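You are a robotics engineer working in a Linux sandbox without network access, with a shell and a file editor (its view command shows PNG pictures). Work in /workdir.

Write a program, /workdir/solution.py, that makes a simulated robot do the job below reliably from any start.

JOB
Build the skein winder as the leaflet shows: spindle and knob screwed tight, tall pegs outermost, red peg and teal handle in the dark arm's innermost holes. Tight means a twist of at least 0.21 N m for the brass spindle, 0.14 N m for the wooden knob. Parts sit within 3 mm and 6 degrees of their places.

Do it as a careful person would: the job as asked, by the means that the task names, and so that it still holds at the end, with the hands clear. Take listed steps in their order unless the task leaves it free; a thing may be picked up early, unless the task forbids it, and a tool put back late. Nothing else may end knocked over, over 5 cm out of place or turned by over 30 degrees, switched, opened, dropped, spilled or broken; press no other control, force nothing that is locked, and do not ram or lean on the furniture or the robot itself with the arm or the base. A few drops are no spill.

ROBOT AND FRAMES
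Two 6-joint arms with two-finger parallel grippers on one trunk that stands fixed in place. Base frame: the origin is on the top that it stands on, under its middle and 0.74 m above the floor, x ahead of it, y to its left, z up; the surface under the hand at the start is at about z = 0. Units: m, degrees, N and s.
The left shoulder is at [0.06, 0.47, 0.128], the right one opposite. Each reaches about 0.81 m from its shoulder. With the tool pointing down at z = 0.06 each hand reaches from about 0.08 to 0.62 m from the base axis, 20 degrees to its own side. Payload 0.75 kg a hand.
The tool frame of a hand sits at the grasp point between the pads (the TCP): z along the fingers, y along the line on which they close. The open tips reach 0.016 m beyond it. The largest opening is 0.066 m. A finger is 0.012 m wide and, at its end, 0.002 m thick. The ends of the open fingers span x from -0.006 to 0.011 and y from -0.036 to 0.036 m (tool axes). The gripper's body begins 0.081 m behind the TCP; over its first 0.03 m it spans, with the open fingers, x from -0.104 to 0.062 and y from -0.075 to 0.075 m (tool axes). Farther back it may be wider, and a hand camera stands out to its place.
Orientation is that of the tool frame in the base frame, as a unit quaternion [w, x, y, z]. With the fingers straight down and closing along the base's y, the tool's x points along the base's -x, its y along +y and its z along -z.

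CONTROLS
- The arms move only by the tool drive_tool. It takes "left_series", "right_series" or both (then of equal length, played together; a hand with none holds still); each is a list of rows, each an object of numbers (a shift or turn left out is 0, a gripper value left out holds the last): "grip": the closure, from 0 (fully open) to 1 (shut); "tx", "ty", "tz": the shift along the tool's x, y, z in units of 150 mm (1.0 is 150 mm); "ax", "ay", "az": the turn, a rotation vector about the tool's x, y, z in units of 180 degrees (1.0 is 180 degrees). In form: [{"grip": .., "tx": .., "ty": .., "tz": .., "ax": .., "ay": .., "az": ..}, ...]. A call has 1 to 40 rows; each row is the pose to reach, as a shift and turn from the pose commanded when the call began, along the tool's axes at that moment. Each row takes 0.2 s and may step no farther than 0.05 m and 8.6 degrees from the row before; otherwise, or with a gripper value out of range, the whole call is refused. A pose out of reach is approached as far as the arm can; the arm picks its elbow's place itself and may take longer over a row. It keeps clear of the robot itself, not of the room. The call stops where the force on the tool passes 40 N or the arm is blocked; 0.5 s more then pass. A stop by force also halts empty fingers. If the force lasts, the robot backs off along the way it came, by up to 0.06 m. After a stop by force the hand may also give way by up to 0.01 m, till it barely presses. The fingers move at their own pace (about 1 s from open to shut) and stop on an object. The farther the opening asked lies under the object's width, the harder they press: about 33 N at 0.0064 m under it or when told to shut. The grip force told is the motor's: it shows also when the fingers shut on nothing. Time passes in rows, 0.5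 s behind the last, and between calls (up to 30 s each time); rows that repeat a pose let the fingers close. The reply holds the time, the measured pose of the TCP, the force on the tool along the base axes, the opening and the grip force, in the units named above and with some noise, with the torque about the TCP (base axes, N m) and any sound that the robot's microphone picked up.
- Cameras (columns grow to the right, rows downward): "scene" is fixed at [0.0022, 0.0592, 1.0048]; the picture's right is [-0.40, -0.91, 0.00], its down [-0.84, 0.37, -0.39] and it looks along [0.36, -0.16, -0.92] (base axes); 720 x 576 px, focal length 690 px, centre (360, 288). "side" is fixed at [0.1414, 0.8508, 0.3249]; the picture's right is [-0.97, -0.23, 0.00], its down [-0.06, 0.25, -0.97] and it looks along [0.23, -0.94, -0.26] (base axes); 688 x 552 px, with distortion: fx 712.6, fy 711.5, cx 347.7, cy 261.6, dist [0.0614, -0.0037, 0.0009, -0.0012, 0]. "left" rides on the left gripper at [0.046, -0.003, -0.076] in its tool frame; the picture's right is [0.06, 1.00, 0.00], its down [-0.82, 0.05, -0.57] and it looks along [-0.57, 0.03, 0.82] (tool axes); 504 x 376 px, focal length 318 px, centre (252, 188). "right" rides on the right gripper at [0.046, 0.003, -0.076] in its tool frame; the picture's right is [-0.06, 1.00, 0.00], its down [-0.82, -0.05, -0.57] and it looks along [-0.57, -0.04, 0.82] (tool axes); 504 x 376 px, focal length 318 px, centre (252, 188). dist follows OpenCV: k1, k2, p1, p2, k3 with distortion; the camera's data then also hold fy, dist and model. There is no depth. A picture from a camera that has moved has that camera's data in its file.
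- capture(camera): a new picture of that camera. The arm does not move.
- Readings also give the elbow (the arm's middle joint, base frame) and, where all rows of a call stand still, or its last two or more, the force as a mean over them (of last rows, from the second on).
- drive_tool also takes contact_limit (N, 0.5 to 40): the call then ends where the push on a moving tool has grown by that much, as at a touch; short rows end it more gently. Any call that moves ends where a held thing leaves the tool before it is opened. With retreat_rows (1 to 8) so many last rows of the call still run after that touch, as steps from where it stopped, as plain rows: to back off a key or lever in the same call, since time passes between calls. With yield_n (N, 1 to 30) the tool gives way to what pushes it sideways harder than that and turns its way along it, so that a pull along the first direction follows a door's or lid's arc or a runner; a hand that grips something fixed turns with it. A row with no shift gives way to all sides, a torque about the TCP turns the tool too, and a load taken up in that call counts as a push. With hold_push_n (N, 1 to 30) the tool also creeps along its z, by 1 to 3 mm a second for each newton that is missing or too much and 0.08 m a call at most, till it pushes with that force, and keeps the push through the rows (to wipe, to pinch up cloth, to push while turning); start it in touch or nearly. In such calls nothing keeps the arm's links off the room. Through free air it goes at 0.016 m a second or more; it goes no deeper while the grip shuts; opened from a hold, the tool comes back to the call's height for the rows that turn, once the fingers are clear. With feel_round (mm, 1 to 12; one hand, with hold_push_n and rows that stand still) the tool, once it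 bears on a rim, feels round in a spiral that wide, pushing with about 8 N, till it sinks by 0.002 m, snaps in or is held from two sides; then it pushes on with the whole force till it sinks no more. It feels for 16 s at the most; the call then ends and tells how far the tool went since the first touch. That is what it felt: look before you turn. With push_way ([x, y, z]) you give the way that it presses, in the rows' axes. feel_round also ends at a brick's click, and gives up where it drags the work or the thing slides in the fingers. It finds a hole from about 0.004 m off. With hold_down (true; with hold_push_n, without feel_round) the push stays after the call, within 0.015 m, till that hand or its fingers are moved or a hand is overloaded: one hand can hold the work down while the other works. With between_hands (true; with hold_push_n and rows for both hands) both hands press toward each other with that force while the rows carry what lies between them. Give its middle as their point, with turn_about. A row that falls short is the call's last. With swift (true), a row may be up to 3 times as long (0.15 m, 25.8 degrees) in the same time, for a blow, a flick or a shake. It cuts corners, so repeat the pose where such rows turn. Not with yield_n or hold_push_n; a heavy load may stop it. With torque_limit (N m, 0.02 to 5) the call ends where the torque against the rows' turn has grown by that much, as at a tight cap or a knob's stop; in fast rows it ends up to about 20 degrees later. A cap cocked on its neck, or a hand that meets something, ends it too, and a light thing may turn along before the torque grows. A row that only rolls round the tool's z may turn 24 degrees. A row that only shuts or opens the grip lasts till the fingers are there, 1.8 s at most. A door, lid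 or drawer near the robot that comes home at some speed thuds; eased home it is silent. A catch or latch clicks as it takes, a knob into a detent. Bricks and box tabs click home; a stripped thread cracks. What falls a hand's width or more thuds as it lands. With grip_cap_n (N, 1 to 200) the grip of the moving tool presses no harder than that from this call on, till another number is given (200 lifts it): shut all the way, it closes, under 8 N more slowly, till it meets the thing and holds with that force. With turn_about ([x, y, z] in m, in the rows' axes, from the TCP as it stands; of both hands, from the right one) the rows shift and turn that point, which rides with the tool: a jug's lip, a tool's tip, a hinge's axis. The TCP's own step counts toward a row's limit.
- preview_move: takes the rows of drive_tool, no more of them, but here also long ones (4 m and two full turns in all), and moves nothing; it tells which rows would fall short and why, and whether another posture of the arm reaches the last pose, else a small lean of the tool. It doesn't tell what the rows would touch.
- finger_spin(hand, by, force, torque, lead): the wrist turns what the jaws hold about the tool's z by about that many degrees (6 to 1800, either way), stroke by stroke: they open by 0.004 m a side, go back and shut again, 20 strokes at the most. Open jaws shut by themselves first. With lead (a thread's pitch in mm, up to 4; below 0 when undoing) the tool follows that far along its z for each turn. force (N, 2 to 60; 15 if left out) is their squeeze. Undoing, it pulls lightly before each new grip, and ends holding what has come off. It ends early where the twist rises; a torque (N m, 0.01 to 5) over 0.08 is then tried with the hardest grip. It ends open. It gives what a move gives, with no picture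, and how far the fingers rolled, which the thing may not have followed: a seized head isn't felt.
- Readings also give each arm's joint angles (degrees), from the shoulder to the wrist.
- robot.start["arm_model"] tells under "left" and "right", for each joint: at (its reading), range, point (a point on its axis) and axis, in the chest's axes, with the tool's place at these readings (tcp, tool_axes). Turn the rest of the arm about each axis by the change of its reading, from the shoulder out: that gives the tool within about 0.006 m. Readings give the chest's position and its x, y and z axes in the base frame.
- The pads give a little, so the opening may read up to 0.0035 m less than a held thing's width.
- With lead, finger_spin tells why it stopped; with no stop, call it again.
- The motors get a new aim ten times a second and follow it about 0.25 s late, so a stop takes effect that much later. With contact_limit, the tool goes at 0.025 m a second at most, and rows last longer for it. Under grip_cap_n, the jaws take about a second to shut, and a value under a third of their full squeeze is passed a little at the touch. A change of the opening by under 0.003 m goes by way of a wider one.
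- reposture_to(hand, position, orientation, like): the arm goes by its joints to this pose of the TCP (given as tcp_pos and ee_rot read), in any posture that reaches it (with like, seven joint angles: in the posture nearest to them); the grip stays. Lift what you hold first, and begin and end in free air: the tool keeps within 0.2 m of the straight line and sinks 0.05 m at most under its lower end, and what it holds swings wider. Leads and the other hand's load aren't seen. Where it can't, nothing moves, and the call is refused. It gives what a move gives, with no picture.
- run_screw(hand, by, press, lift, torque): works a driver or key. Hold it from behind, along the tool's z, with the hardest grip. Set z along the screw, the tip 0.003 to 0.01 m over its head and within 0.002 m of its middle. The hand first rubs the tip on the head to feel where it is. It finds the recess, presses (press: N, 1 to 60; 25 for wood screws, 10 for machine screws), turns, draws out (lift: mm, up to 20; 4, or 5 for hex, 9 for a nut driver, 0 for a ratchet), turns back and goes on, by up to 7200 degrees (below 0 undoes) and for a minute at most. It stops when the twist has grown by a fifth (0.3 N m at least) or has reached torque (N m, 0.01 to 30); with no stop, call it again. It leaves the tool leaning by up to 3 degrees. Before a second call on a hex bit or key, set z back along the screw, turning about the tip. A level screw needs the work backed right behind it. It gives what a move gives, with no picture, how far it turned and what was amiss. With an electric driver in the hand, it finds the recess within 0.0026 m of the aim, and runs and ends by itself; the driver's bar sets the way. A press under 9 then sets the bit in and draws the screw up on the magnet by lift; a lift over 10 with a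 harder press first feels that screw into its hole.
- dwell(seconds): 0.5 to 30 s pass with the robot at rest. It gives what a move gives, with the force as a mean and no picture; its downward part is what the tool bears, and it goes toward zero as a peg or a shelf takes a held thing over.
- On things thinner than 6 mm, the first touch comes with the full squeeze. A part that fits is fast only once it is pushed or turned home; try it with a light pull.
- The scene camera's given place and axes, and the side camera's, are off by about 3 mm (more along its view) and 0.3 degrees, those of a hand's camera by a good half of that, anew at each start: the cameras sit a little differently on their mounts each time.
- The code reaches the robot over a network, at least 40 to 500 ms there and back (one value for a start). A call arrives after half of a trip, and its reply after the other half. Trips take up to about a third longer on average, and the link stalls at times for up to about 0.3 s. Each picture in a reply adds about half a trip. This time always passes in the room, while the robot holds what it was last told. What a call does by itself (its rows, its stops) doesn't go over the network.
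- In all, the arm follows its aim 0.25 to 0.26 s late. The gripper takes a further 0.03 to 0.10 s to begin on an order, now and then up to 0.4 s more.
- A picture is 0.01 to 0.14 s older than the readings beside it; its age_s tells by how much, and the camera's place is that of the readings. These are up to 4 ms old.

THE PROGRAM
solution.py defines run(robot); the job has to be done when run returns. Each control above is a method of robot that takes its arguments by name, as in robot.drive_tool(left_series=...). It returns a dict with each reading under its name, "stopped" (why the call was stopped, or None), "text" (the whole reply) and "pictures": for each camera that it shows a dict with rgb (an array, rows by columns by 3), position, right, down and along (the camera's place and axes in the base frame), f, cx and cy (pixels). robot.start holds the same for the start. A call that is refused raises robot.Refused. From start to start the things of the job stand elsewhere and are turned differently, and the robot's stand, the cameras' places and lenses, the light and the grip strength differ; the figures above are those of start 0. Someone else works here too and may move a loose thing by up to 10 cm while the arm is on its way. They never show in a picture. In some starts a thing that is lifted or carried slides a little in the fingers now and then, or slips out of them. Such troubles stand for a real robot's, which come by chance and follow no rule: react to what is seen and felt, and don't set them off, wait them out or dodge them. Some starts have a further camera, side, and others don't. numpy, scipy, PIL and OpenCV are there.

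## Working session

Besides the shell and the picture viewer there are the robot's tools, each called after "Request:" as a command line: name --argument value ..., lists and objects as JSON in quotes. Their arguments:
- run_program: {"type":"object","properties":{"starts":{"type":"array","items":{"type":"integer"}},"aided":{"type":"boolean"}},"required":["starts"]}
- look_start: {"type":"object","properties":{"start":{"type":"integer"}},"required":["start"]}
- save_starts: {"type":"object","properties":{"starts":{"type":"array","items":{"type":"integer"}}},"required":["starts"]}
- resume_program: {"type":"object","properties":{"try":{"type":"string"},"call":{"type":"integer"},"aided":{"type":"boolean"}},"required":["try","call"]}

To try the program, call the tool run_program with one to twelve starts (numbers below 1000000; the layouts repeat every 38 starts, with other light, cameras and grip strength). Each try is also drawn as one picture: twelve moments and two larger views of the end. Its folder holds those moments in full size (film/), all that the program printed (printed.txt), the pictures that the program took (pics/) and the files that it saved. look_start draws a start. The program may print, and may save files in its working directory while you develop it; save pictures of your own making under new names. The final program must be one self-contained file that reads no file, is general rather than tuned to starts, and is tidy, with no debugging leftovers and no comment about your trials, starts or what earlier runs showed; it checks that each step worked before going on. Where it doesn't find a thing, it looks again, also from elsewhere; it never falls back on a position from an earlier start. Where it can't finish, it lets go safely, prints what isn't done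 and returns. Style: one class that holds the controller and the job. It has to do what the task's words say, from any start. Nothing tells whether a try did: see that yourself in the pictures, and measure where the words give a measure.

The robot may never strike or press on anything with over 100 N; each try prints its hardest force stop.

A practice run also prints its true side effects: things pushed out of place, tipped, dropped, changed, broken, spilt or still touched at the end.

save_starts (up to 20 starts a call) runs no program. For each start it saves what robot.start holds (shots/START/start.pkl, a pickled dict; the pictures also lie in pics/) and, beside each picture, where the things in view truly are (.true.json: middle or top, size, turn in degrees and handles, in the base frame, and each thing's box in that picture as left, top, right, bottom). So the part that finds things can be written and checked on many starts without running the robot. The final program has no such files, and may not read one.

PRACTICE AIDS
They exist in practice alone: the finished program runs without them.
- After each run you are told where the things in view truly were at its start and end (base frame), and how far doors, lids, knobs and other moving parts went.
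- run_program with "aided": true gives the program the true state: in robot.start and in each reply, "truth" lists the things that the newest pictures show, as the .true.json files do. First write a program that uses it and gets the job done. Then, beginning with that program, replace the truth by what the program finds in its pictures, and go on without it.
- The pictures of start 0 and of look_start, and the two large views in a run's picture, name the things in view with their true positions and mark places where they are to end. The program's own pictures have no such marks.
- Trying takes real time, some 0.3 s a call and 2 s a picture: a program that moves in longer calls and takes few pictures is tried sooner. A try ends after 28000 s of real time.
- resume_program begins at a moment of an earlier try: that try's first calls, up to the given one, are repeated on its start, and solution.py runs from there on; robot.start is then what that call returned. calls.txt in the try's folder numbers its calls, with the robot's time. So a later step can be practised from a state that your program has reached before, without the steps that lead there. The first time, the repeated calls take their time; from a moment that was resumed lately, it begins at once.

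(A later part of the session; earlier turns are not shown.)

```bash
cd /workdir/src; cat e_skill.py
```

```text
    # ------------------------------------------------------------ picking

    def stance(self, hand, tool, opening, points, load=None):
        """The cost of working at a tool pose and of rising from it, infinite if that cannot be done."""
        leeway = 0.008 if self.arms[hand].holds else 0
        upright = tool[2, 2] < -0.45 and apply(tool, TIP_EDGE)[:, 2].min() > -leeway
        joints = self.reach(hand, tool) if upright else None
        if joints is None or self.reach(hand, shift(z=0.055 if load else 0.025) @ tool) is None:
            return np.inf
        poses = [tool, shift(z=0.04) @ tool] + [tool @ shift(z=-0.028)] * bool(tool[2, 2] > -0.9)
        room = min(self.clearance(pose, opening, points, load) for pose in poses)
        if room < 0.006 - leeway:
            return np.inf
        return (3 * max(0, 1 - room / 0.035) ** 2 + 0.25 * abs(joints[5]) + 0.2 * abs(joints[3])
                + 2 * max(0, 0.6 - joints[4]) + 4 * max(0, 1 - joints[2]) + 0.5 * (1 + tool[2, 2]))

    def spins(self, hand, name, pose, hold, points, opening, carried):
        """The turns that leave a part looking the same, as (cost, angle): the one that suits the arm best first."""
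        angles = np.arange(0, 360, 15) * DEG
        if name in BARS or name in WASHERS and self.nodes[name].parent == "board" and not carried:
            angles = np.add.outer((0, np.pi), (0,) if name in BARS else np.arange(-30, 31, 15) * DEG).ravel()
        elif abs(pose[2, 2]) < 0.7:
            angles = heading(pose[2]) - heading(hold[:3, 1]) + np.array([-1, 1]) * np.pi / 2
        load = (SHAPES[name], inv(hold)) if carried else None
        stiff = 0.4 * (carried and name in PEGS)
        return sorted((self.stance(hand, pose @ turn("z", angle) @ hold, opening, points, load)
                       + stiff * abs(np.sin(angle)), angle) for angle in angles)

    def spins_for(self, hand, step):
        """The turns of the held part at its place, the best first."""
        name, points = step.part, self.obstacles(hand, self.bed_of(step))
        return self.spins(hand, name, self.pose(step.on) @ step.place, inv(self.nodes[name].local), points,
                          2 * SHAPES[name].side + NARROW_GAP, True)

    def holder_of(self, name):
        return next((hand for hand in HANDS if self.nodes[name].parent == hand + " tool"), None)

    def target(self, step):
        """Where the part is to end, also if what bears it is not in place yet."""
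        bearer = next((other for other in self.steps if other.part == step.on and step.on not in self.built), None)
        return (self.target(bearer) if bearer else self.pose(step.on)) @ step.place

    def plan_pick(self, step):
        """The hand, grasp (in the part's frame) and opening that suit both picking the part up and putting it in."""
        name, target = step.part, self.target(step)
        if hand := self.holder_of(name):
            return SimpleNamespace(cost=self.spins_for(hand, step)[0][0], hand=hand, grasp=None)
        best, width, parent = SimpleNamespace(cost=np.inf), 2 * SHAPES[name].side, self.nodes[name].parent
        from_above = step.on and (name == "knob" or name == "spindle" and parent == step.on)
        for hand in HANDS:
            here = self.obstacles(hand, [name, *(self.bed_of(step) if parent in self.built else [])])
            there = self.obstacles(hand, [name, *self.bed_of(step)])
            holds = enumerate(holds_on(name)[:1 if from_above else None])
            for gap, (kind, (cost, hold)) in itertools.product((WIDE_GAP, NARROW_GAP), holds):
                cost += 1.5 * (gap == NARROW_GAP) + max(self.tries[name, hand, kind] - 1, 0)
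                if cost < best.cost:
                    pick, spin = self.spins(hand, name, self.pose(name), hold, here, width + gap, False)[0]
                    cost += pick
                if cost < best.cost:
                    cost += self.spins(hand, name, target, hold, there, width + NARROW_GAP, True)[0][0]
                if cost < best.cost:
                    best = SimpleNamespace(cost=cost, hand=hand, kind=kind, grasp=turn("z", spin) @ hold,
                                           opening=width + gap)
        return best

    def confirm(self, hand, name):
        """Makes sure by a picture that a part is where the plan has it."""
        view = self.look(hand)
        if not view.seen.get(name) and not self.track(view, name, 3):
            self.nodes[name].lost = True
            self.mirages[name].append(frame(apply(self.pose(name), SHAPES[name].core.mean(0))))
            raise Setback(f"the {name} is not where it was")

    def close_in(self, hand, goal, stages):
        """Brings the open fingers toward a grasp, along the tool's axis."""
        for away in stages:
            self.line(hand, goal @ shift(z=-away), step=0.006)
            self.settle(hand, goal @ shift(z=-away), within=2 * MM, height=1.5 * MM + away / 4, tries=3)

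    def close_on(self, hand, goal, stages):
        self.close_in(hand, goal, stages)
        self.trim(hand, shift(z=(self.tool(hand) - goal)[2, 3]) @ goal, [0, 0, 0.008])
        self.set_fingers(hand, 0)

    def grip(self, name, plan):
        hand, grasp = plan.hand, plan.grasp
        self.tries[name, hand, plan.kind] += 1
        self.park(OTHER[hand])
        back = self.pose(name) @ grasp @ shift(z=-0.055)
        if self.reach(hand, back) is None or self.clearance(back, FULL_OPENING, self.obstacles(hand)) < 0.012:
            back = self.raised(hand, self.pose(name) @ grasp, 0.04)
        self.travel(hand, back)
        self.confirm(hand, name)
        self.set_fingers(hand, plan.opening)
        self.close_in(hand, self.pose(name) @ grasp, (0.028,))
        self.confirm(hand, name)
        self.close_on(hand, self.pose(name) @ grasp, (0.012, 0))
        self.take_hold(hand, name, grasp)

    def take_hold(self, hand, name, grasp):
        """The shut fingers have centred the part and squared it to themselves."""
        arm = self.arms[hand]
        if not -0.0075 < arm.opening - 2 * SHAPES[name].side < 0.003:
            self.shake(name, 3)
            raise Setback(f"the fingers missed the {name}")
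        arm.holds, arm.held_width = name, arm.opening
        self.attach(name, hand + " tool")
        node = self.nodes[name]
        across = node.local[:3, :3] @ grasp[:3, 1]
        node.local = screw(np.r_[0, 0, 0, np.cross(across, [0, 1, 0])]) @ node.local
        node.local = shift(y=-apply(node.local, grasp[:3, 3])[1]) @ node.local
        self.loosen(name, self.tool(hand), spread((0.4, 0.15, 0.5), (0.4, 0.6, 0.3)), keep=(1, 0, 1, 0, 1, 0))

    def lift(self, hand, height):
        """Raises the hand, straight up as far as the arm allows."""
        start = self.tool(hand)
        poses = [self.raised(hand, start, rise) for rise in np.linspace(0, height, int(height / 0.008) + 2)[1:]]
        self.follow(hand, [self.joints_for(hand, pose) for pose in poses], step=0.01, rest=1)

    # ------------------------------------------------------------ placing

    def goal_for(self, step, lift=0.0, aside=(0, 0)):
        """The tool pose that puts the held part so far above its place."""
        return self.pose(step.on) @ shift(*aside, lift) @ step.place @ step.spin @ inv(self.nodes[step.part].local)

    def height_of(self, step):
        return (self.pose(step.part) - self.pose(step.on) @ step.place)[2, 3]

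    def carry(self, hand, step):
        """Brings the held part over its place, turned as suits the arm."""
        if not self.arms[OTHER[hand]].steadies:
            cost, spin = self.spins_for(hand, step)[0]
            if np.isinf(cost):
                raise Setback(f"there is no room for the {step.part}")
            step.spin = turn("z", spin)
        self.travel(hand, self.goal_for(step, step.gate + 0.03))

    def bed_of(self, step):
        """The parts that the hand may come close to in this step."""
        return [name for name in self.built if name not in PEGS and step.on]

    def sink(self, hand, step, force, spot, lowest):
        """Lowers the held part to a height or until it bears with this force; keeps it on aim while it is free."""
        arm = self.arms[hand]
        for count in range(30):
            height = self.height_of(step)
            if count == 0 or height > step.gate + 0.002 and abs(arm.push) < TOUCH and step.on:
                self.trim(hand, self.goal_for(step, min(height, step.gate), spot), self.nodes[step.part].local[:3, 3])
            if arm.push > force and count or self.height_of(step) < lowest + MM:
                return
            if height > step.gate - 0.003 or arm.push > TOUCH or step.part in PEGS:
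                self.dip(hand, 0.002 if abs(arm.push) < TOUCH else 0.003)
            else:
                self.line(hand, shift(z=-0.004) @ self.tool(hand), step=0.002, kick=0)

    def sits(self, step, height):
        """Whether the part is upright at its place and at most so far above it."""
        pose, place = self.pose(step.part), self.pose(step.on) @ step.place
        aside = np.hypot(*(pose - place)[:2, 3])
        return (self.height_of(step) < height and aside < (1.5 if step.part == "knob" else 3.5) * MM
                and pose[:3, 2] @ place[:3, 2] > np.cos(9 * DEG))

    def hover(self, hand, step):
        """Holds the part just over its place, by pictures of both."""
        if self.height_of(step) < step.gate + 0.005:
            self.bear(hand, SLACK)
            self.lift(hand, step.gate + 0.018 - self.height_of(step))
        if self.sight_joint(hand, step) is False:
            raise Setback("the winder is not where it was")
        self.line(hand, self.goal_for(step, step.gate + 0.008), step=0.004)
        if not self.sight_joint(hand, step) and step.on:
            raise Setback("the winder cannot be seen")
        self.step_note("hover", hand, step)

    def seat(self, hand, step):
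        """Lowers the held part into its place; where it bears on a rim, tries again and then the spots around."""
        for attempt, spot in enumerate(SEARCH):
            if self.height_of(step) > step.gate - 0.004 or attempt % 5 == 0:
                self.hover(hand, step)
            self.sink(hand, step, min(5 + attempt, 10), spot, 0.001 if step.part in PEGS and step.on else -0.006)
            self.step_note("sunk", hand, step)
            if step.on is None:
                return
            if self.arms[hand].push > 1.5:
                self.bear(hand, 1.5)
            self.sight_joint(hand, step)
            self.step_note("seen", hand, step)
            if self.sits(step, step.snug + 0.6 * MM * attempt * (step.part in WASHERS)):
                return
        raise Setback(f"the {step.part} does not go in")

    def sight_joint(self, hand, step):
        """Takes a picture of the held part and of the work under it: True if that is seen, False if it is missing."""
        if step.on:
            self.shake(step.on, 1.5 if step.part in PEGS else 1)
        view = self.look(hand)
        if view.seen.get(step.part) is False and not any(self.track(view, step.part, bold) for bold in (4, 8, 16)):
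            if step.on and self.height_of(step) > step.gate + 0.015:
                raise Setback(f"the {step.part} has slipped in the fingers")
        bars = [name for name in self.built[::-1] if name in BARS and step.on]
        if any(view.seen.get(name) or self.track(view, name, 4) for name in bars):
            return True
        return False if False in map(view.seen.get, bars) else None

    def step_note(self, *a):
        pass

    def let_go(self, hand, step):
        """Takes the weight off the held part and opens the fingers as far as there is room."""
        name, width = step.part, 2 * SHAPES[step.part].side
        if name not in PEGS or step.on is None:
            self.bear(hand, SLACK)
        tool, points = self.tool(hand), self.obstacles(hand, self.bed_of(step))
        gap = next((gap for gap in (0.03, WIDE_GAP) if self.clearance(tool, width + gap, points) > 0.012), NARROW_GAP)
        self.attach(name, step.on)
        self.arms[hand].holds = None
        self.set_fingers(hand, width + gap)

    def release(self, hand, step):
        """Leaves the held part at its place and checks by a picture how it sits."""
        name = step.part
        self.let_go(hand, step)
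        if step.on:
            sunk = self.height_of(step) if name in TIGHT else 0
            tilt = 4 if name in WASHERS or name in PEGS else 1
            self.add(name, step.on, shift(z=sunk) @ step.place @ step.spin, spread((0.5, 0.5, 2), (tilt, tilt, 0.5)))
        else:
            place = self.pose(name) @ inv(step.place @ step.spin)
            self.add(name, None, shift(*place[:2, 3]) @ turn("z", heading(place[:3, 0])) @ step.place @ step.spin,
                     np.zeros(6))
        self.shake(name)
        top = apply(self.pose(name), SHAPES[name].cloud)[:, 2].max()
        if self.tool(hand)[2, 2] > -0.9:
            self.line(hand, self.tool(hand) @ shift(z=-0.025), step=0.008)
        self.lift(hand, max(top + 0.012 - self.lowest(hand, self.tool(hand)), 0.035))
        self.confirm(hand, name)
        self.step_note("released", hand, step)
        if step.on and not self.sits(step, step.play):
            raise Setback(f"the {name} does not sit as it should")

    # ------------------------------------------------------------ steadying

    def plan_press(self, hand, step):
        """The spot on one of the winder's arms, and the pose over it, that are most out of the other hand's way."""
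        worker, workings, options = OTHER[hand], [], []
        for cost, spin in self.spins_for(worker, step):
            if np.isfinite(cost):
                step.spin = turn("z", spin)
                body = np.vstack([self.body_of(worker, self.goal_for(step, lift)) for lift in (0, 0.04)])
                workings.append((cost, step.spin, cKDTree(body)))
        peg = apply(self.pose(step.on) @ step.place, SHAPES[step.part].cloud)
        points = np.vstack([self.obstacles(hand, BARS), peg])
        for name, along in itertools.product(("pale arm", "dark arm"), (-0.112, -0.075, 0.075, 0.112)):
            spot = np.array([along, 0, SHAPES[name].top + 0.004])
            for yaw, lean in itertools.product(np.arange(0, 360, 22.5) * DEG, np.array([0, 25, 45, 60]) * DEG):
                goal = pointing(apply(self.pose(name), spot), yaw, lean) @ shift(z=-FINGER_TIP)
                cost = self.stance(hand, goal, 0, points) + 15 * abs(along)
                if np.isfinite(cost):
                    body = self.body_of(hand, goal)
                    for more, spin, tree in workings:
                        gap = min(tree.query(body, distance_upper_bound=0.09)[0].min(), 0.09)
                        if gap > 0.035:
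                            options.append((cost + more + 70 * (0.09 - gap), name, spot, goal, spin, gap))
        return min(options, key=lambda option: option[0], default=None)

    def steady(self, hand, step):
        """Presses on the winder's arms while the other hand puts a peg in.

        Left to themselves the arms tip at a touch, spring back and rattle their pegs out."""
        self.park(OTHER[hand])
        plan = self.plan_press(hand, step)
        if plan is None:
            return
        cost, name, spot, goal, step.spin, gap = plan
        self.step_note("steady %s %s %.0f c%.1f gap%.0f lean%.0f" % (hand[0], name[:4], spot[0] / MM, cost, gap / MM, np.arccos(-goal[2, 2]) / DEG), hand, None)
        offset = goal[:3, 3] - apply(self.pose(name), spot)
        self.travel(hand, self.raised(hand, goal, 0.03), grip=0.97)
        self.shake(name)
        self.look(hand)
        goal[:3, 3] = apply(self.pose(name), spot) + offset
        self.line(hand, goal, step=0.006)
        self.settle(hand, goal, within=2 * MM, height=3 * MM, tries=3)
        self.press(hand)
        self.look(hand)

    def press(self, hand):
        """Bears on the winder's arm under the fingertips, which tips it as far as it goes."""
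        arm = self.arms[hand]
        arm.steadies = True
        for _ in range(15):
            self.dip(hand, 0.004, step=0.002)
            if self.lowest(hand, self.tool(hand)) < 0.044:
                raise Setback("the winder's arm is not under the fingers")
            if arm.push > 6.5:
                break
        toward = apply(inv(self.pose("spindle")) @ self.tool(hand), [0, 0, FINGER_TIP]) * [1, 1, 0]
        self.tip_arms(np.cross([0, 0, ARM_TIP], toward) / np.linalg.norm(toward))
        self.step_note("pressed z%.1f P%.1f" % (self.lowest(hand, self.tool(hand)) / MM, arm.push), hand, None)

    def tip_arms(self, tilt):
        spun = turn("z", heading(self.nodes["pale arm"].local[:3, 0]))
        self.add("pale arm", "spindle", screw(np.r_[0, 0, 0.041, tilt]) @ spun, spread(0.4, 1))

    def rocking(self):
        """Whether the winder moves between two pictures."""
        first = self.view_of("scene", self.robot.capture(camera="scene")["pictures"]["scene"])
        self.robot.dwell(seconds=0.5)
        second = self.view_of("scene", self.robot.capture(camera="scene")["pictures"]["scene"])
        change = cv2.GaussianBlur(first.tone - second.tone, (0, 0), 1.5)
        change = np.abs(change - np.median(change, (0, 1))).max(2)
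        winder = (self.covered(second, self.built) > 0) & (second.blind == 0)
        self.step_note("stir %.3f" % np.percentile(change[winder], 98), "left", None)
        return winder.any() and np.percentile(change[winder], 98) > 0.055

    def let_up(self, hand):
        """Eases the fingers off the winder's arm; presses again if that leaves the arms rocking."""
        for attempt in range(4):
            if attempt:
                self.press(hand)
            for _ in range(5):
                if self.lowest(hand, self.tool(hand)) < 0.066:
                    self.dip(hand, -0.012, step=0.001)
            self.tip_arms(np.zeros(3))
            if not self.rocking():
                break
        self.arms[hand].steadies = False
        self.lift(hand, 0.03)

    def stop_steadying(self):
        for hand in HANDS:
            if self.arms[hand].steadies:
                self.park(OTHER[hand])
                self.let_up(hand)

    # ------------------------------------------------------------ screwing

    def roll(self, hand, angle, step, rest=0, **options):
        """Turns the last joint alone; tells whether it got through."""
        count = int(abs(angle) / (150 * DEG)) + 1
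        shares = np.pad(np.linspace(0, angle / count, int(abs(angle) / count / step) + 2)[1:], (0, rest), "edge")
        for _ in range(count):
            reply = self.robot.drive_tool(**{hand + "_series": [{"az": share / np.pi} for share in shares]}, **options)
            self.digest(hand, reply, self.arms[hand].aim @ turn("z", angle / count))
            if self.halted:
                return False
        return True

    def regrip(self, hand, step):
        """Lets go of a part that stands in its thread, winds the wrist back and grips the part again."""
        name, arm = step.part, self.arms[hand]
        self.let_go(hand, step)
        self.add(name, step.on, step.place @ shift(z=self.height_of(step)), spread((0.3, 0.3, 1), 0.3))
        self.line(hand, shift(z=0.012) @ self.tool(hand))
        self.roll(hand, -ROLL_SPAN - arm.joints[5], 22 * DEG)
        self.shake(step.on)
        self.look(hand)
        grasp = frame(self.pose(name)[:3, 3]) @ turn("z", heading(-self.tool(hand)[:3, 0])) @ holds_on(name)[0][1]
        self.close_on(hand, grasp, (0,))
        arm.holds = name
        self.attach(name, hand + " tool")
        self.step_note("regripped", hand, step)

    def screw_home(self, hand, step):
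        """Runs the held part down its thread, stroke by stroke, and tightens it; tells whether it got tight."""
        arm = self.arms[hand]
        for _ in range(14):
            self.bear(hand, 5)
            stopped = not self.roll(hand, ROLL_SPAN - arm.joints[5], 8 * DEG, torque_limit=0.1)
            self.regrip(hand, step)
            if stopped:
                if self.tighten(hand, TIGHT[step.part] + 0.11):
                    return True
                self.regrip(hand, step)
        return False

    def tighten(self, hand, twist):
        """Turns on in small steps, bearing down so that the foot cannot turn along, until the twist is reached."""
        felt, lags = [0], []
        for count in range(25):
            if count % 5 == 0:
                self.bear(hand, 18 + 0.4 * count)
            self.roll(hand, 4 * DEG, 2 * DEG, rest=4)
            felt.append(self.reply[hand + "_ft_torque"][2])
            lags.append("%.2f/%.1f" % (felt[-1], (arm_joints(inv(frame(SHOULDER[hand])) @ self.arms[hand].aim)[5] - self.arms[hand].joints[5]) / DEG))
            if min(felt[-2:]) > twist:
                break
        self.step_note("tight %s" % " ".join(lags), hand, None)
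        self.roll(hand, -twist_of(inv(self.arms[hand].reading) @ self.arms[hand].aim)[5], 2 * DEG)
        return min(felt[-2:]) > twist
```

```bash
cd /workdir/src; cat f_job.py
```

```text
    # ------------------------------------------------------------ the job

    def start_job(self):
        self.steps, self.built, self.clutter = leaflet_steps(), [], np.zeros((0, 3))
        self.tries, self.mirages = Counter(), {name: [] for name in SHAPES}
        self.fixtures = np.vstack([column(0, 0, 0.025, 0.5), column(0, 0, 0.045, 0.05)]
                                  + [column(*SHOULDER[hand][:2], *size) for hand in HANDS
                                     for size in ((0.06, 0.16), (0.119, 0.085))])

    def survey(self, *needed):
        """Looks over the table; for what the scene camera does not show, the hands' cameras search too."""
        for hand in HANDS:
            self.park(hand)
        view = self.look("scene")
        if self.built:
            self.find_winder(view)
        for step in self.steps:
            if step.on in self.built:
                self.inspect(step, view.seen.get(step.part))
        for name, seen in view.seen.items():
            if seen is False and self.nodes[name].parent is None and name not in self.built:
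                self.find(view, name)
        self.find_all(view)
        self.map_clutter(view)
        for hand, side in zip(HANDS, (1, -1)):
            for x, y in itertools.product((0.15, 0.33, 0.5), (0.05, 0.3)):
                if not all(map(self.known, needed)):
                    self.park(OTHER[hand])
                    view = self.view_from(hand, np.array([x, side * y, 0]), 0.28)
                    self.find_all(view or self.look("scene"))
        for hand in HANDS:
            self.park(hand)
        for name in needed:
            if not self.known(name):
                raise Setback(f"the {name} is nowhere to be seen")

    def inspect(self, step, seen):
        """Takes a close look at a part of which it is not sure whether it is in its place on the winder."""
        name, node = step.part, self.nodes[step.part]
        sure = seen or name not in PEGS if name in self.built else node.parent != step.on and not node.lost
        if sure or np.linalg.norm((self.pose(name) - self.pose(step.on) @ step.place)[:3, 3]) > 0.03:
            return
        lost, node.lost = node.lost, False
        if lost:
            self.add(name, step.on, shift(z=0.002) @ step.place @ step.spin, spread((0.5, 0.5, 3), (2, 2, 0.5)))
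        view = self.look_closely(name, self.random.uniform(-90, 90) * DEG, 30 * DEG)
        seen = view and (view.seen.get(name) or self.track(view, name, 2))
        node.lost = lost if seen is None else not seen
        if node.lost and name in self.built:
            self.built.remove(name)

    def calibrate(self):
        """Looks at the parts in several postures, which reveals the errors of the arms and their cameras."""
        for hand, names in (("left", ("pale arm", "cross foot", "foot", "cross foot", "pale arm")),
                            ("right", ("board", "foot", "board", "foot", "board"))):
            views = ((0.3, 0, 10), (0.22, 80, 0), (0.2, 0, 35), (0.2, -80, 15), (0.17, 0, 0))
            for name, (distance, swivel, lean) in zip(names, views):
                self.view_from(hand, self.pose(name)[:3, 3], distance, swivel * DEG, lean * DEG)
            self.park(hand)

    def crowding(self, sites, yaw, boxes, clouds):
        """How much level boxes (half lengths) at each of the sites would crowd the things that these clouds show."""
        total = 0
        for name, cloud in clouds.items():
            cloud = cloud[cloud[:, 2] < 0.16]
            cloud = cloud[np.unique(np.round(cloud[:, :2] / 0.008) @ [1, 1000], return_index=True)[1]]
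            local = np.abs((cloud[:, :2] - sites[:, None]) @ turn("z", yaw)[:2, :2])
            room = np.min([np.linalg.norm(np.maximum(local - box, 0), axis=2).min(1) for box in boxes], 0)
            moving = 0.02 if name in BARS else 0.05 if name == "spindle" else 0.3
            total += np.maximum(0.03 - room, 0) ** 2 / 0.03 + moving * (room < 0.006)
        return total

    def clouds(self, names):
        clouds = {name: apply(self.pose(name), SHAPES[name].cloud) for name in names if self.known(name)}
        return {**clouds, "room": np.vstack([self.fixtures, self.clutter])}

    def arm_crowding(self, sites, yaw):
        """How ill a heading suits the winder's arms, which turn some way along with the knob.

        They are to keep clear of things, and to end with no hole at the far side from the right shoulder."""
        clouds, boxes = self.clouds(("leaflet", *TALL_PEGS)), [(0.16, 0.025), (0.025, 0.16)]
        return (sum(self.crowding(sites, yaw - drag, boxes, clouds) for drag in (0, 25 * DEG)) / 2
                + 0.002 * abs(np.sin(2 * (yaw - ARM_HEADING))))

    def choose_site(self):
        """Where to build: clear of other things and within easy reach of both arms."""
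        sites = grid((0.17, -0.14), (0.42, 0.14), 0.01)
        left, right = (np.linalg.norm(sites - SHOULDER[hand][:2], axis=1) for hand in HANDS)
        strain = 0.05 * np.maximum(right - 0.47, 0) + 0.1 * np.maximum(left - 0.55, 0)
        strain += 13 * np.maximum(0.225 - np.linalg.norm(sites, axis=1), 0) ** 2
        sites, strain = (values[(right < 0.54) & (left < 0.62)] for values in (sites, strain))
        yaws, feet = np.arange(0, 180, 10) * DEG, [(0.11, 0.018), (0.018, 0.11)]
        strain += np.min([self.arm_crowding(sites, yaw) for yaw in yaws[:9]], 0)
        strain += sum(0.002 * (np.linalg.norm(sites - self.pose(name)[:2, 3], axis=1) < ARM_SWEEP)
                      for name in SMALL_PARTS[1:])
        others = self.clouds(SHAPES.keys() - {"foot", "cross foot", *SMALL_PARTS[1:]})
        fingers = corners((-45, -25, 25, 45), (-30, 30), (0,))
        second = {"cross foot": apply(self.pose("cross foot"), np.vstack([SHAPES["cross foot"].cloud, fingers]))}
        costs = np.array([strain + self.crowding(sites, yaw, feet, others) + self.crowding(sites, yaw, feet[:1], second)
                          for yaw in yaws])
        yaw, site = np.unravel_index(costs.argmin(), costs.shape)
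        return shift(*sites[site]) @ turn("z", yaws[yaw])

    def choose_heading(self):
        """The pose of the pale arm on the spindle."""
        spindle = self.pose("spindle")
        yaw = min(ARM_HEADING + np.arange(-90, 90, 10) * DEG,
                  key=lambda yaw: self.arm_crowding(spindle[None, :2, 3], yaw)[0] + 0.0005 * abs(yaw - ARM_HEADING))
        return shift(z=0.041) @ turn("z", yaw - heading(spindle[:3, 0]))

    def share_out_holes(self):
        """Gives the pegs their holes: first those that lie where the steadying left hand will have to be."""
        for names in (TALL_PEGS, ("red peg", "handle")):
            steps = [step for step in self.steps if step.part in names]
            holes = sorted(((step.on, step.place) for step in steps), key=lambda hole: np.linalg.norm(
                (self.pose(hole[0]) @ hole[1])[:3, 3] - SHOULDER["left"]))
            for step, hole in zip(steps, holes):
                step.on, step.place = hole

    def look_closely(self, name, swivel=0.0, lean=15 * DEG):
        point = apply(self.pose(name), SHAPES[name].core.mean(0))
        hand = min(HANDS, key=lambda side: np.linalg.norm(point - SHOULDER[side]) + bool(self.arms[side].holds))
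        self.park(OTHER[hand])
        return self.view_from(hand, point, 0.16, swivel, lean)

    def examine(self, name):
        """Takes a close look at a small part to tell which way up it rests."""
        if name not in BARS and self.nodes[name].parent is None and (view := self.look_closely(name)):
            self.find(view, name)

    def free_spots(self, points, origin):
        """Spots on the table, well apart from each other: first those that have room and are near the origin."""
        spots, chosen = grid((0.12, -0.44), (0.52, 0.4), 0.02), []
        room = np.minimum(cKDTree(points[:, :2]).query(spots)[0], 0.07)
        for spot in spots[np.argsort(0.1 * np.linalg.norm(spots - origin, axis=1) - room)]:
            if len(chosen) < 14 and all(np.linalg.norm(spot - other) > 0.07 for other in chosen):
                chosen.append(spot)
        return chosen

    def resting_step(self, step):
        """A move to a free spot from which the part is easier to put in, or nearer the right way up; or None."""
        name, node, shape = step.part, self.nodes[step.part], SHAPES[step.part]
        if not self.holder_of(name) and np.isinf(self.plan_pick(fitting(name, None, self.pose(name))).cost):
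            return None
        points, site = self.things([name]), (self.pose("foot") if self.built else self.steps[0].place)[:2, 3]
        if name != "foot":
            points = np.vstack([points, *(column(*site, radius, 0.01) for radius in np.arange(0.015, 0.17, 0.03))])
        spots = self.free_spots(points, (site + self.pose(name)[:2, 3]) / 2)

        def effort(move):
            apart = distance_to(shape.box, apply(inv(move.place), points * [1, 1, 0] + [0, 0, 0.01]))
            cost = self.plan_pick(move).cost + 100 * max(0.03 - apart, 0) if apart > 0.005 else np.inf
            kept = node.parent, node.local
            if np.isfinite(cost):
                node.parent, node.local = None, move.place
                onward = step if move.place[2, 2] > 0.9 else fitting(name, None, shift(*move.place[:2, 3]))
                cost += min(self.plan_pick(onward).cost, 40)
                node.parent, node.local = kept
            return cost

        for rest in shape.rests[:1] + shape.rests[1:][-1:]:
            options = []
            for count, spot in enumerate(spots):
                if count < 5 or min(cost for cost, _ in options) > 20:
                    for yaw in np.arange(0, 360, 45 if name in BARS or rest[2, 2] < 0.9 else 360) * DEG:
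                        move = fitting(name, None, shift(*spot) @ turn("z", yaw) @ rest)
                        options.append((effort(move), move))
            cost, move = min(options, key=lambda option: option[0])
            if np.isfinite(cost):
                return move
        return None

    def take(self, step, plan):
        """Picks the part up as planned, unless it is in the hand already, and puts it where the step has it."""
        if np.isinf(plan.cost):
            raise Setback(f"the {step.part} cannot be picked up")
        self.plan_note(step.part, plan, any(step is s for s in self.steps))
        if plan.grasp is not None:
            self.grip(step.part, plan)
            self.lift(plan.hand, max(0.035, step.gate + 0.01))
            self.look(plan.hand)
        if step.on:
            self.find_winder(self.look("scene"))
            if step.part in PEGS and any(name in PEGS for name in self.built):
                self.steady(OTHER[plan.hand], step)
        self.carry(plan.hand, step)
        self.seat(plan.hand, step)

    def set_aside(self, step):
        """Puts the part down at a free spot; tells whether there was a way to."""
        move = self.resting_step(step)
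        if move:
            plan = self.plan_pick(move)
            self.take(move, plan)
            self.release(plan.hand, move)
        return bool(move)

    def make_room(self, step):
        """Sets aside the loose parts that lie where this bar is to go, or where the winder's arms will sweep."""
        place = inv(self.target(step))
        for other in self.steps[len(self.built) + 1:]:
            name = other.part
            if self.known(name) and self.nodes[name].parent is None and not self.holder_of(step.part):
                pose = place @ self.pose(name)
                blocks = distance_to(SHAPES[step.part].box, apply(pose, SHAPES[name].cloud)) < 0.004
                if blocks or name in (*PEGS, "knob") and np.hypot(*pose[:2, 3]) < ARM_SWEEP:
                    self.examine(name)
                    if not self.set_aside(other) and blocks:
                        raise Setback(f"the {name} is in the way")

    def prepare(self, step):
        """A plan for picking the part up; one that lies badly for that is first set down anew."""
        name = step.part
        for _ in range(3):
            self.examine(name)
            plan = self.plan_pick(step)
            loose_peg = name in PEGS and self.nodes[name].parent is None
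            awkward = np.isinf(plan.cost) or loose_peg and plan.grasp[2, 2] > -np.cos(30 * DEG)
            if not awkward or not self.set_aside(step):
                return plan
        return self.plan_pick(step)

    def plan_note(self, *a):
        pass

    def screw_in(self, step):
        """Sets the part into its thread, unless it is there already, and screws it tight from above."""
        name = step.part
        if self.nodes[name].parent != step.on:
            plan = self.prepare(step)
            self.take(step, plan)
            if self.tool(plan.hand)[2, 2] > -0.99:
                self.release(plan.hand, step)
        if not self.holder_of(name):
            plan = self.plan_pick(step)
            if np.isinf(plan.cost):
                raise Setback(f"the {name} cannot be gripped from above")
            self.grip(name, plan)
        hand = self.holder_of(name)
        tight = self.screw_home(hand, step)
        self.release(hand, step)
        if not tight or self.height_of(step) > 0.003:
            raise Setback(f"the {name} is not screwed home")

    def install(self, step):
        name = step.part
        there = step.on and self.nodes[name].parent == step.on
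        if name in ("foot", "pale arm") and not there:
            step.place = self.choose_site() if name == "foot" else self.choose_heading()
        if name in BARS:
            self.make_room(step)
        if name in TIGHT:
            self.screw_in(step)
        elif not (there and self.sits(step, step.play)):
            plan = self.prepare(step)
            self.take(step, plan)
            self.release(plan.hand, step)
        if step.on:
            self.add(name, step.on, step.place @ step.spin, spread(0.3, 2 if name in PEGS else 0.3))
        self.built.append(name)
        if name == "knob":
            self.share_out_holes()
        self.stop_steadying()

    def back_off(self):
        """Gets both hands clear of the work, wherever they were stopped."""
        for hand, arm in self.arms.items():
            if not arm.steadies:
                if not arm.holds and arm.opening < 0.04:
                    self.set_fingers(hand, arm.opening + 0.02)
                if self.lowest(hand, self.tool(hand)) < 0.12:
                    self.lift(hand, 0.04)
        self.stop_steadying()

    def put_down(self, but=None):
        for step in self.steps:
            if step is not but and self.known(step.part) and self.holder_of(step.part):
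                self.set_aside(step)

    def persist(self, action, step=None):
        """Does something.  After a setback it looks where things are now and tries again, soon with another grip."""
        for attempt in range(8):
            try:
                if attempt:
                    self.back_off()
                if attempt and step:
                    self.survey(step.part)
                    self.put_down(but=step if attempt % 2 else None)
                return action()
            except (Setback, self.robot.Refused) as setback:
                self.step_note(f"SETBACK {setback}", "left", None)
                trouble = setback
        raise trouble

    def build(self):
        self.persist(lambda: self.survey(*SHAPES.keys() - {"leaflet"}))
        self.persist(self.calibrate)
        for _ in range(5):
            while step := next((step for step in self.steps if step.part not in self.built), None):
                self.persist(lambda: self.install(step), step)
            self.persist(self.survey)
            if len(self.built) == len(self.steps):
                return
        raise Setback("pegs keep coming out")

    def lower_loads(self):
        """The last resort for a part that cannot be set aside: it is let down where it is."""
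        for hand, arm in self.arms.items():
            for _ in range(80):
                if not arm.holds or arm.push > TOUCH:
                    break
                self.dip(hand, 0.004)
            if arm.holds:
                self.let_go(hand, fitting(arm.holds, None, None))

    def run(self):
        try:
            self.build()
        except (Setback, self.robot.Refused) as trouble:
            missing = [step.part for step in self.steps if step.part not in self.built]
            print(f"Gave up, as {trouble}. Not in place: {', '.join(missing) or 'nothing, but unchecked'}.")
            for action in (self.back_off, self.put_down, self.lower_loads, self.back_off,
                           lambda: self.park("left"), lambda: self.park("right")):
                with contextlib.suppress(Setback, self.robot.Refused):
                    action()
        else:
            print("The skein winder is built.")


def run(robot):
    WinderBuilder(robot).run()
```

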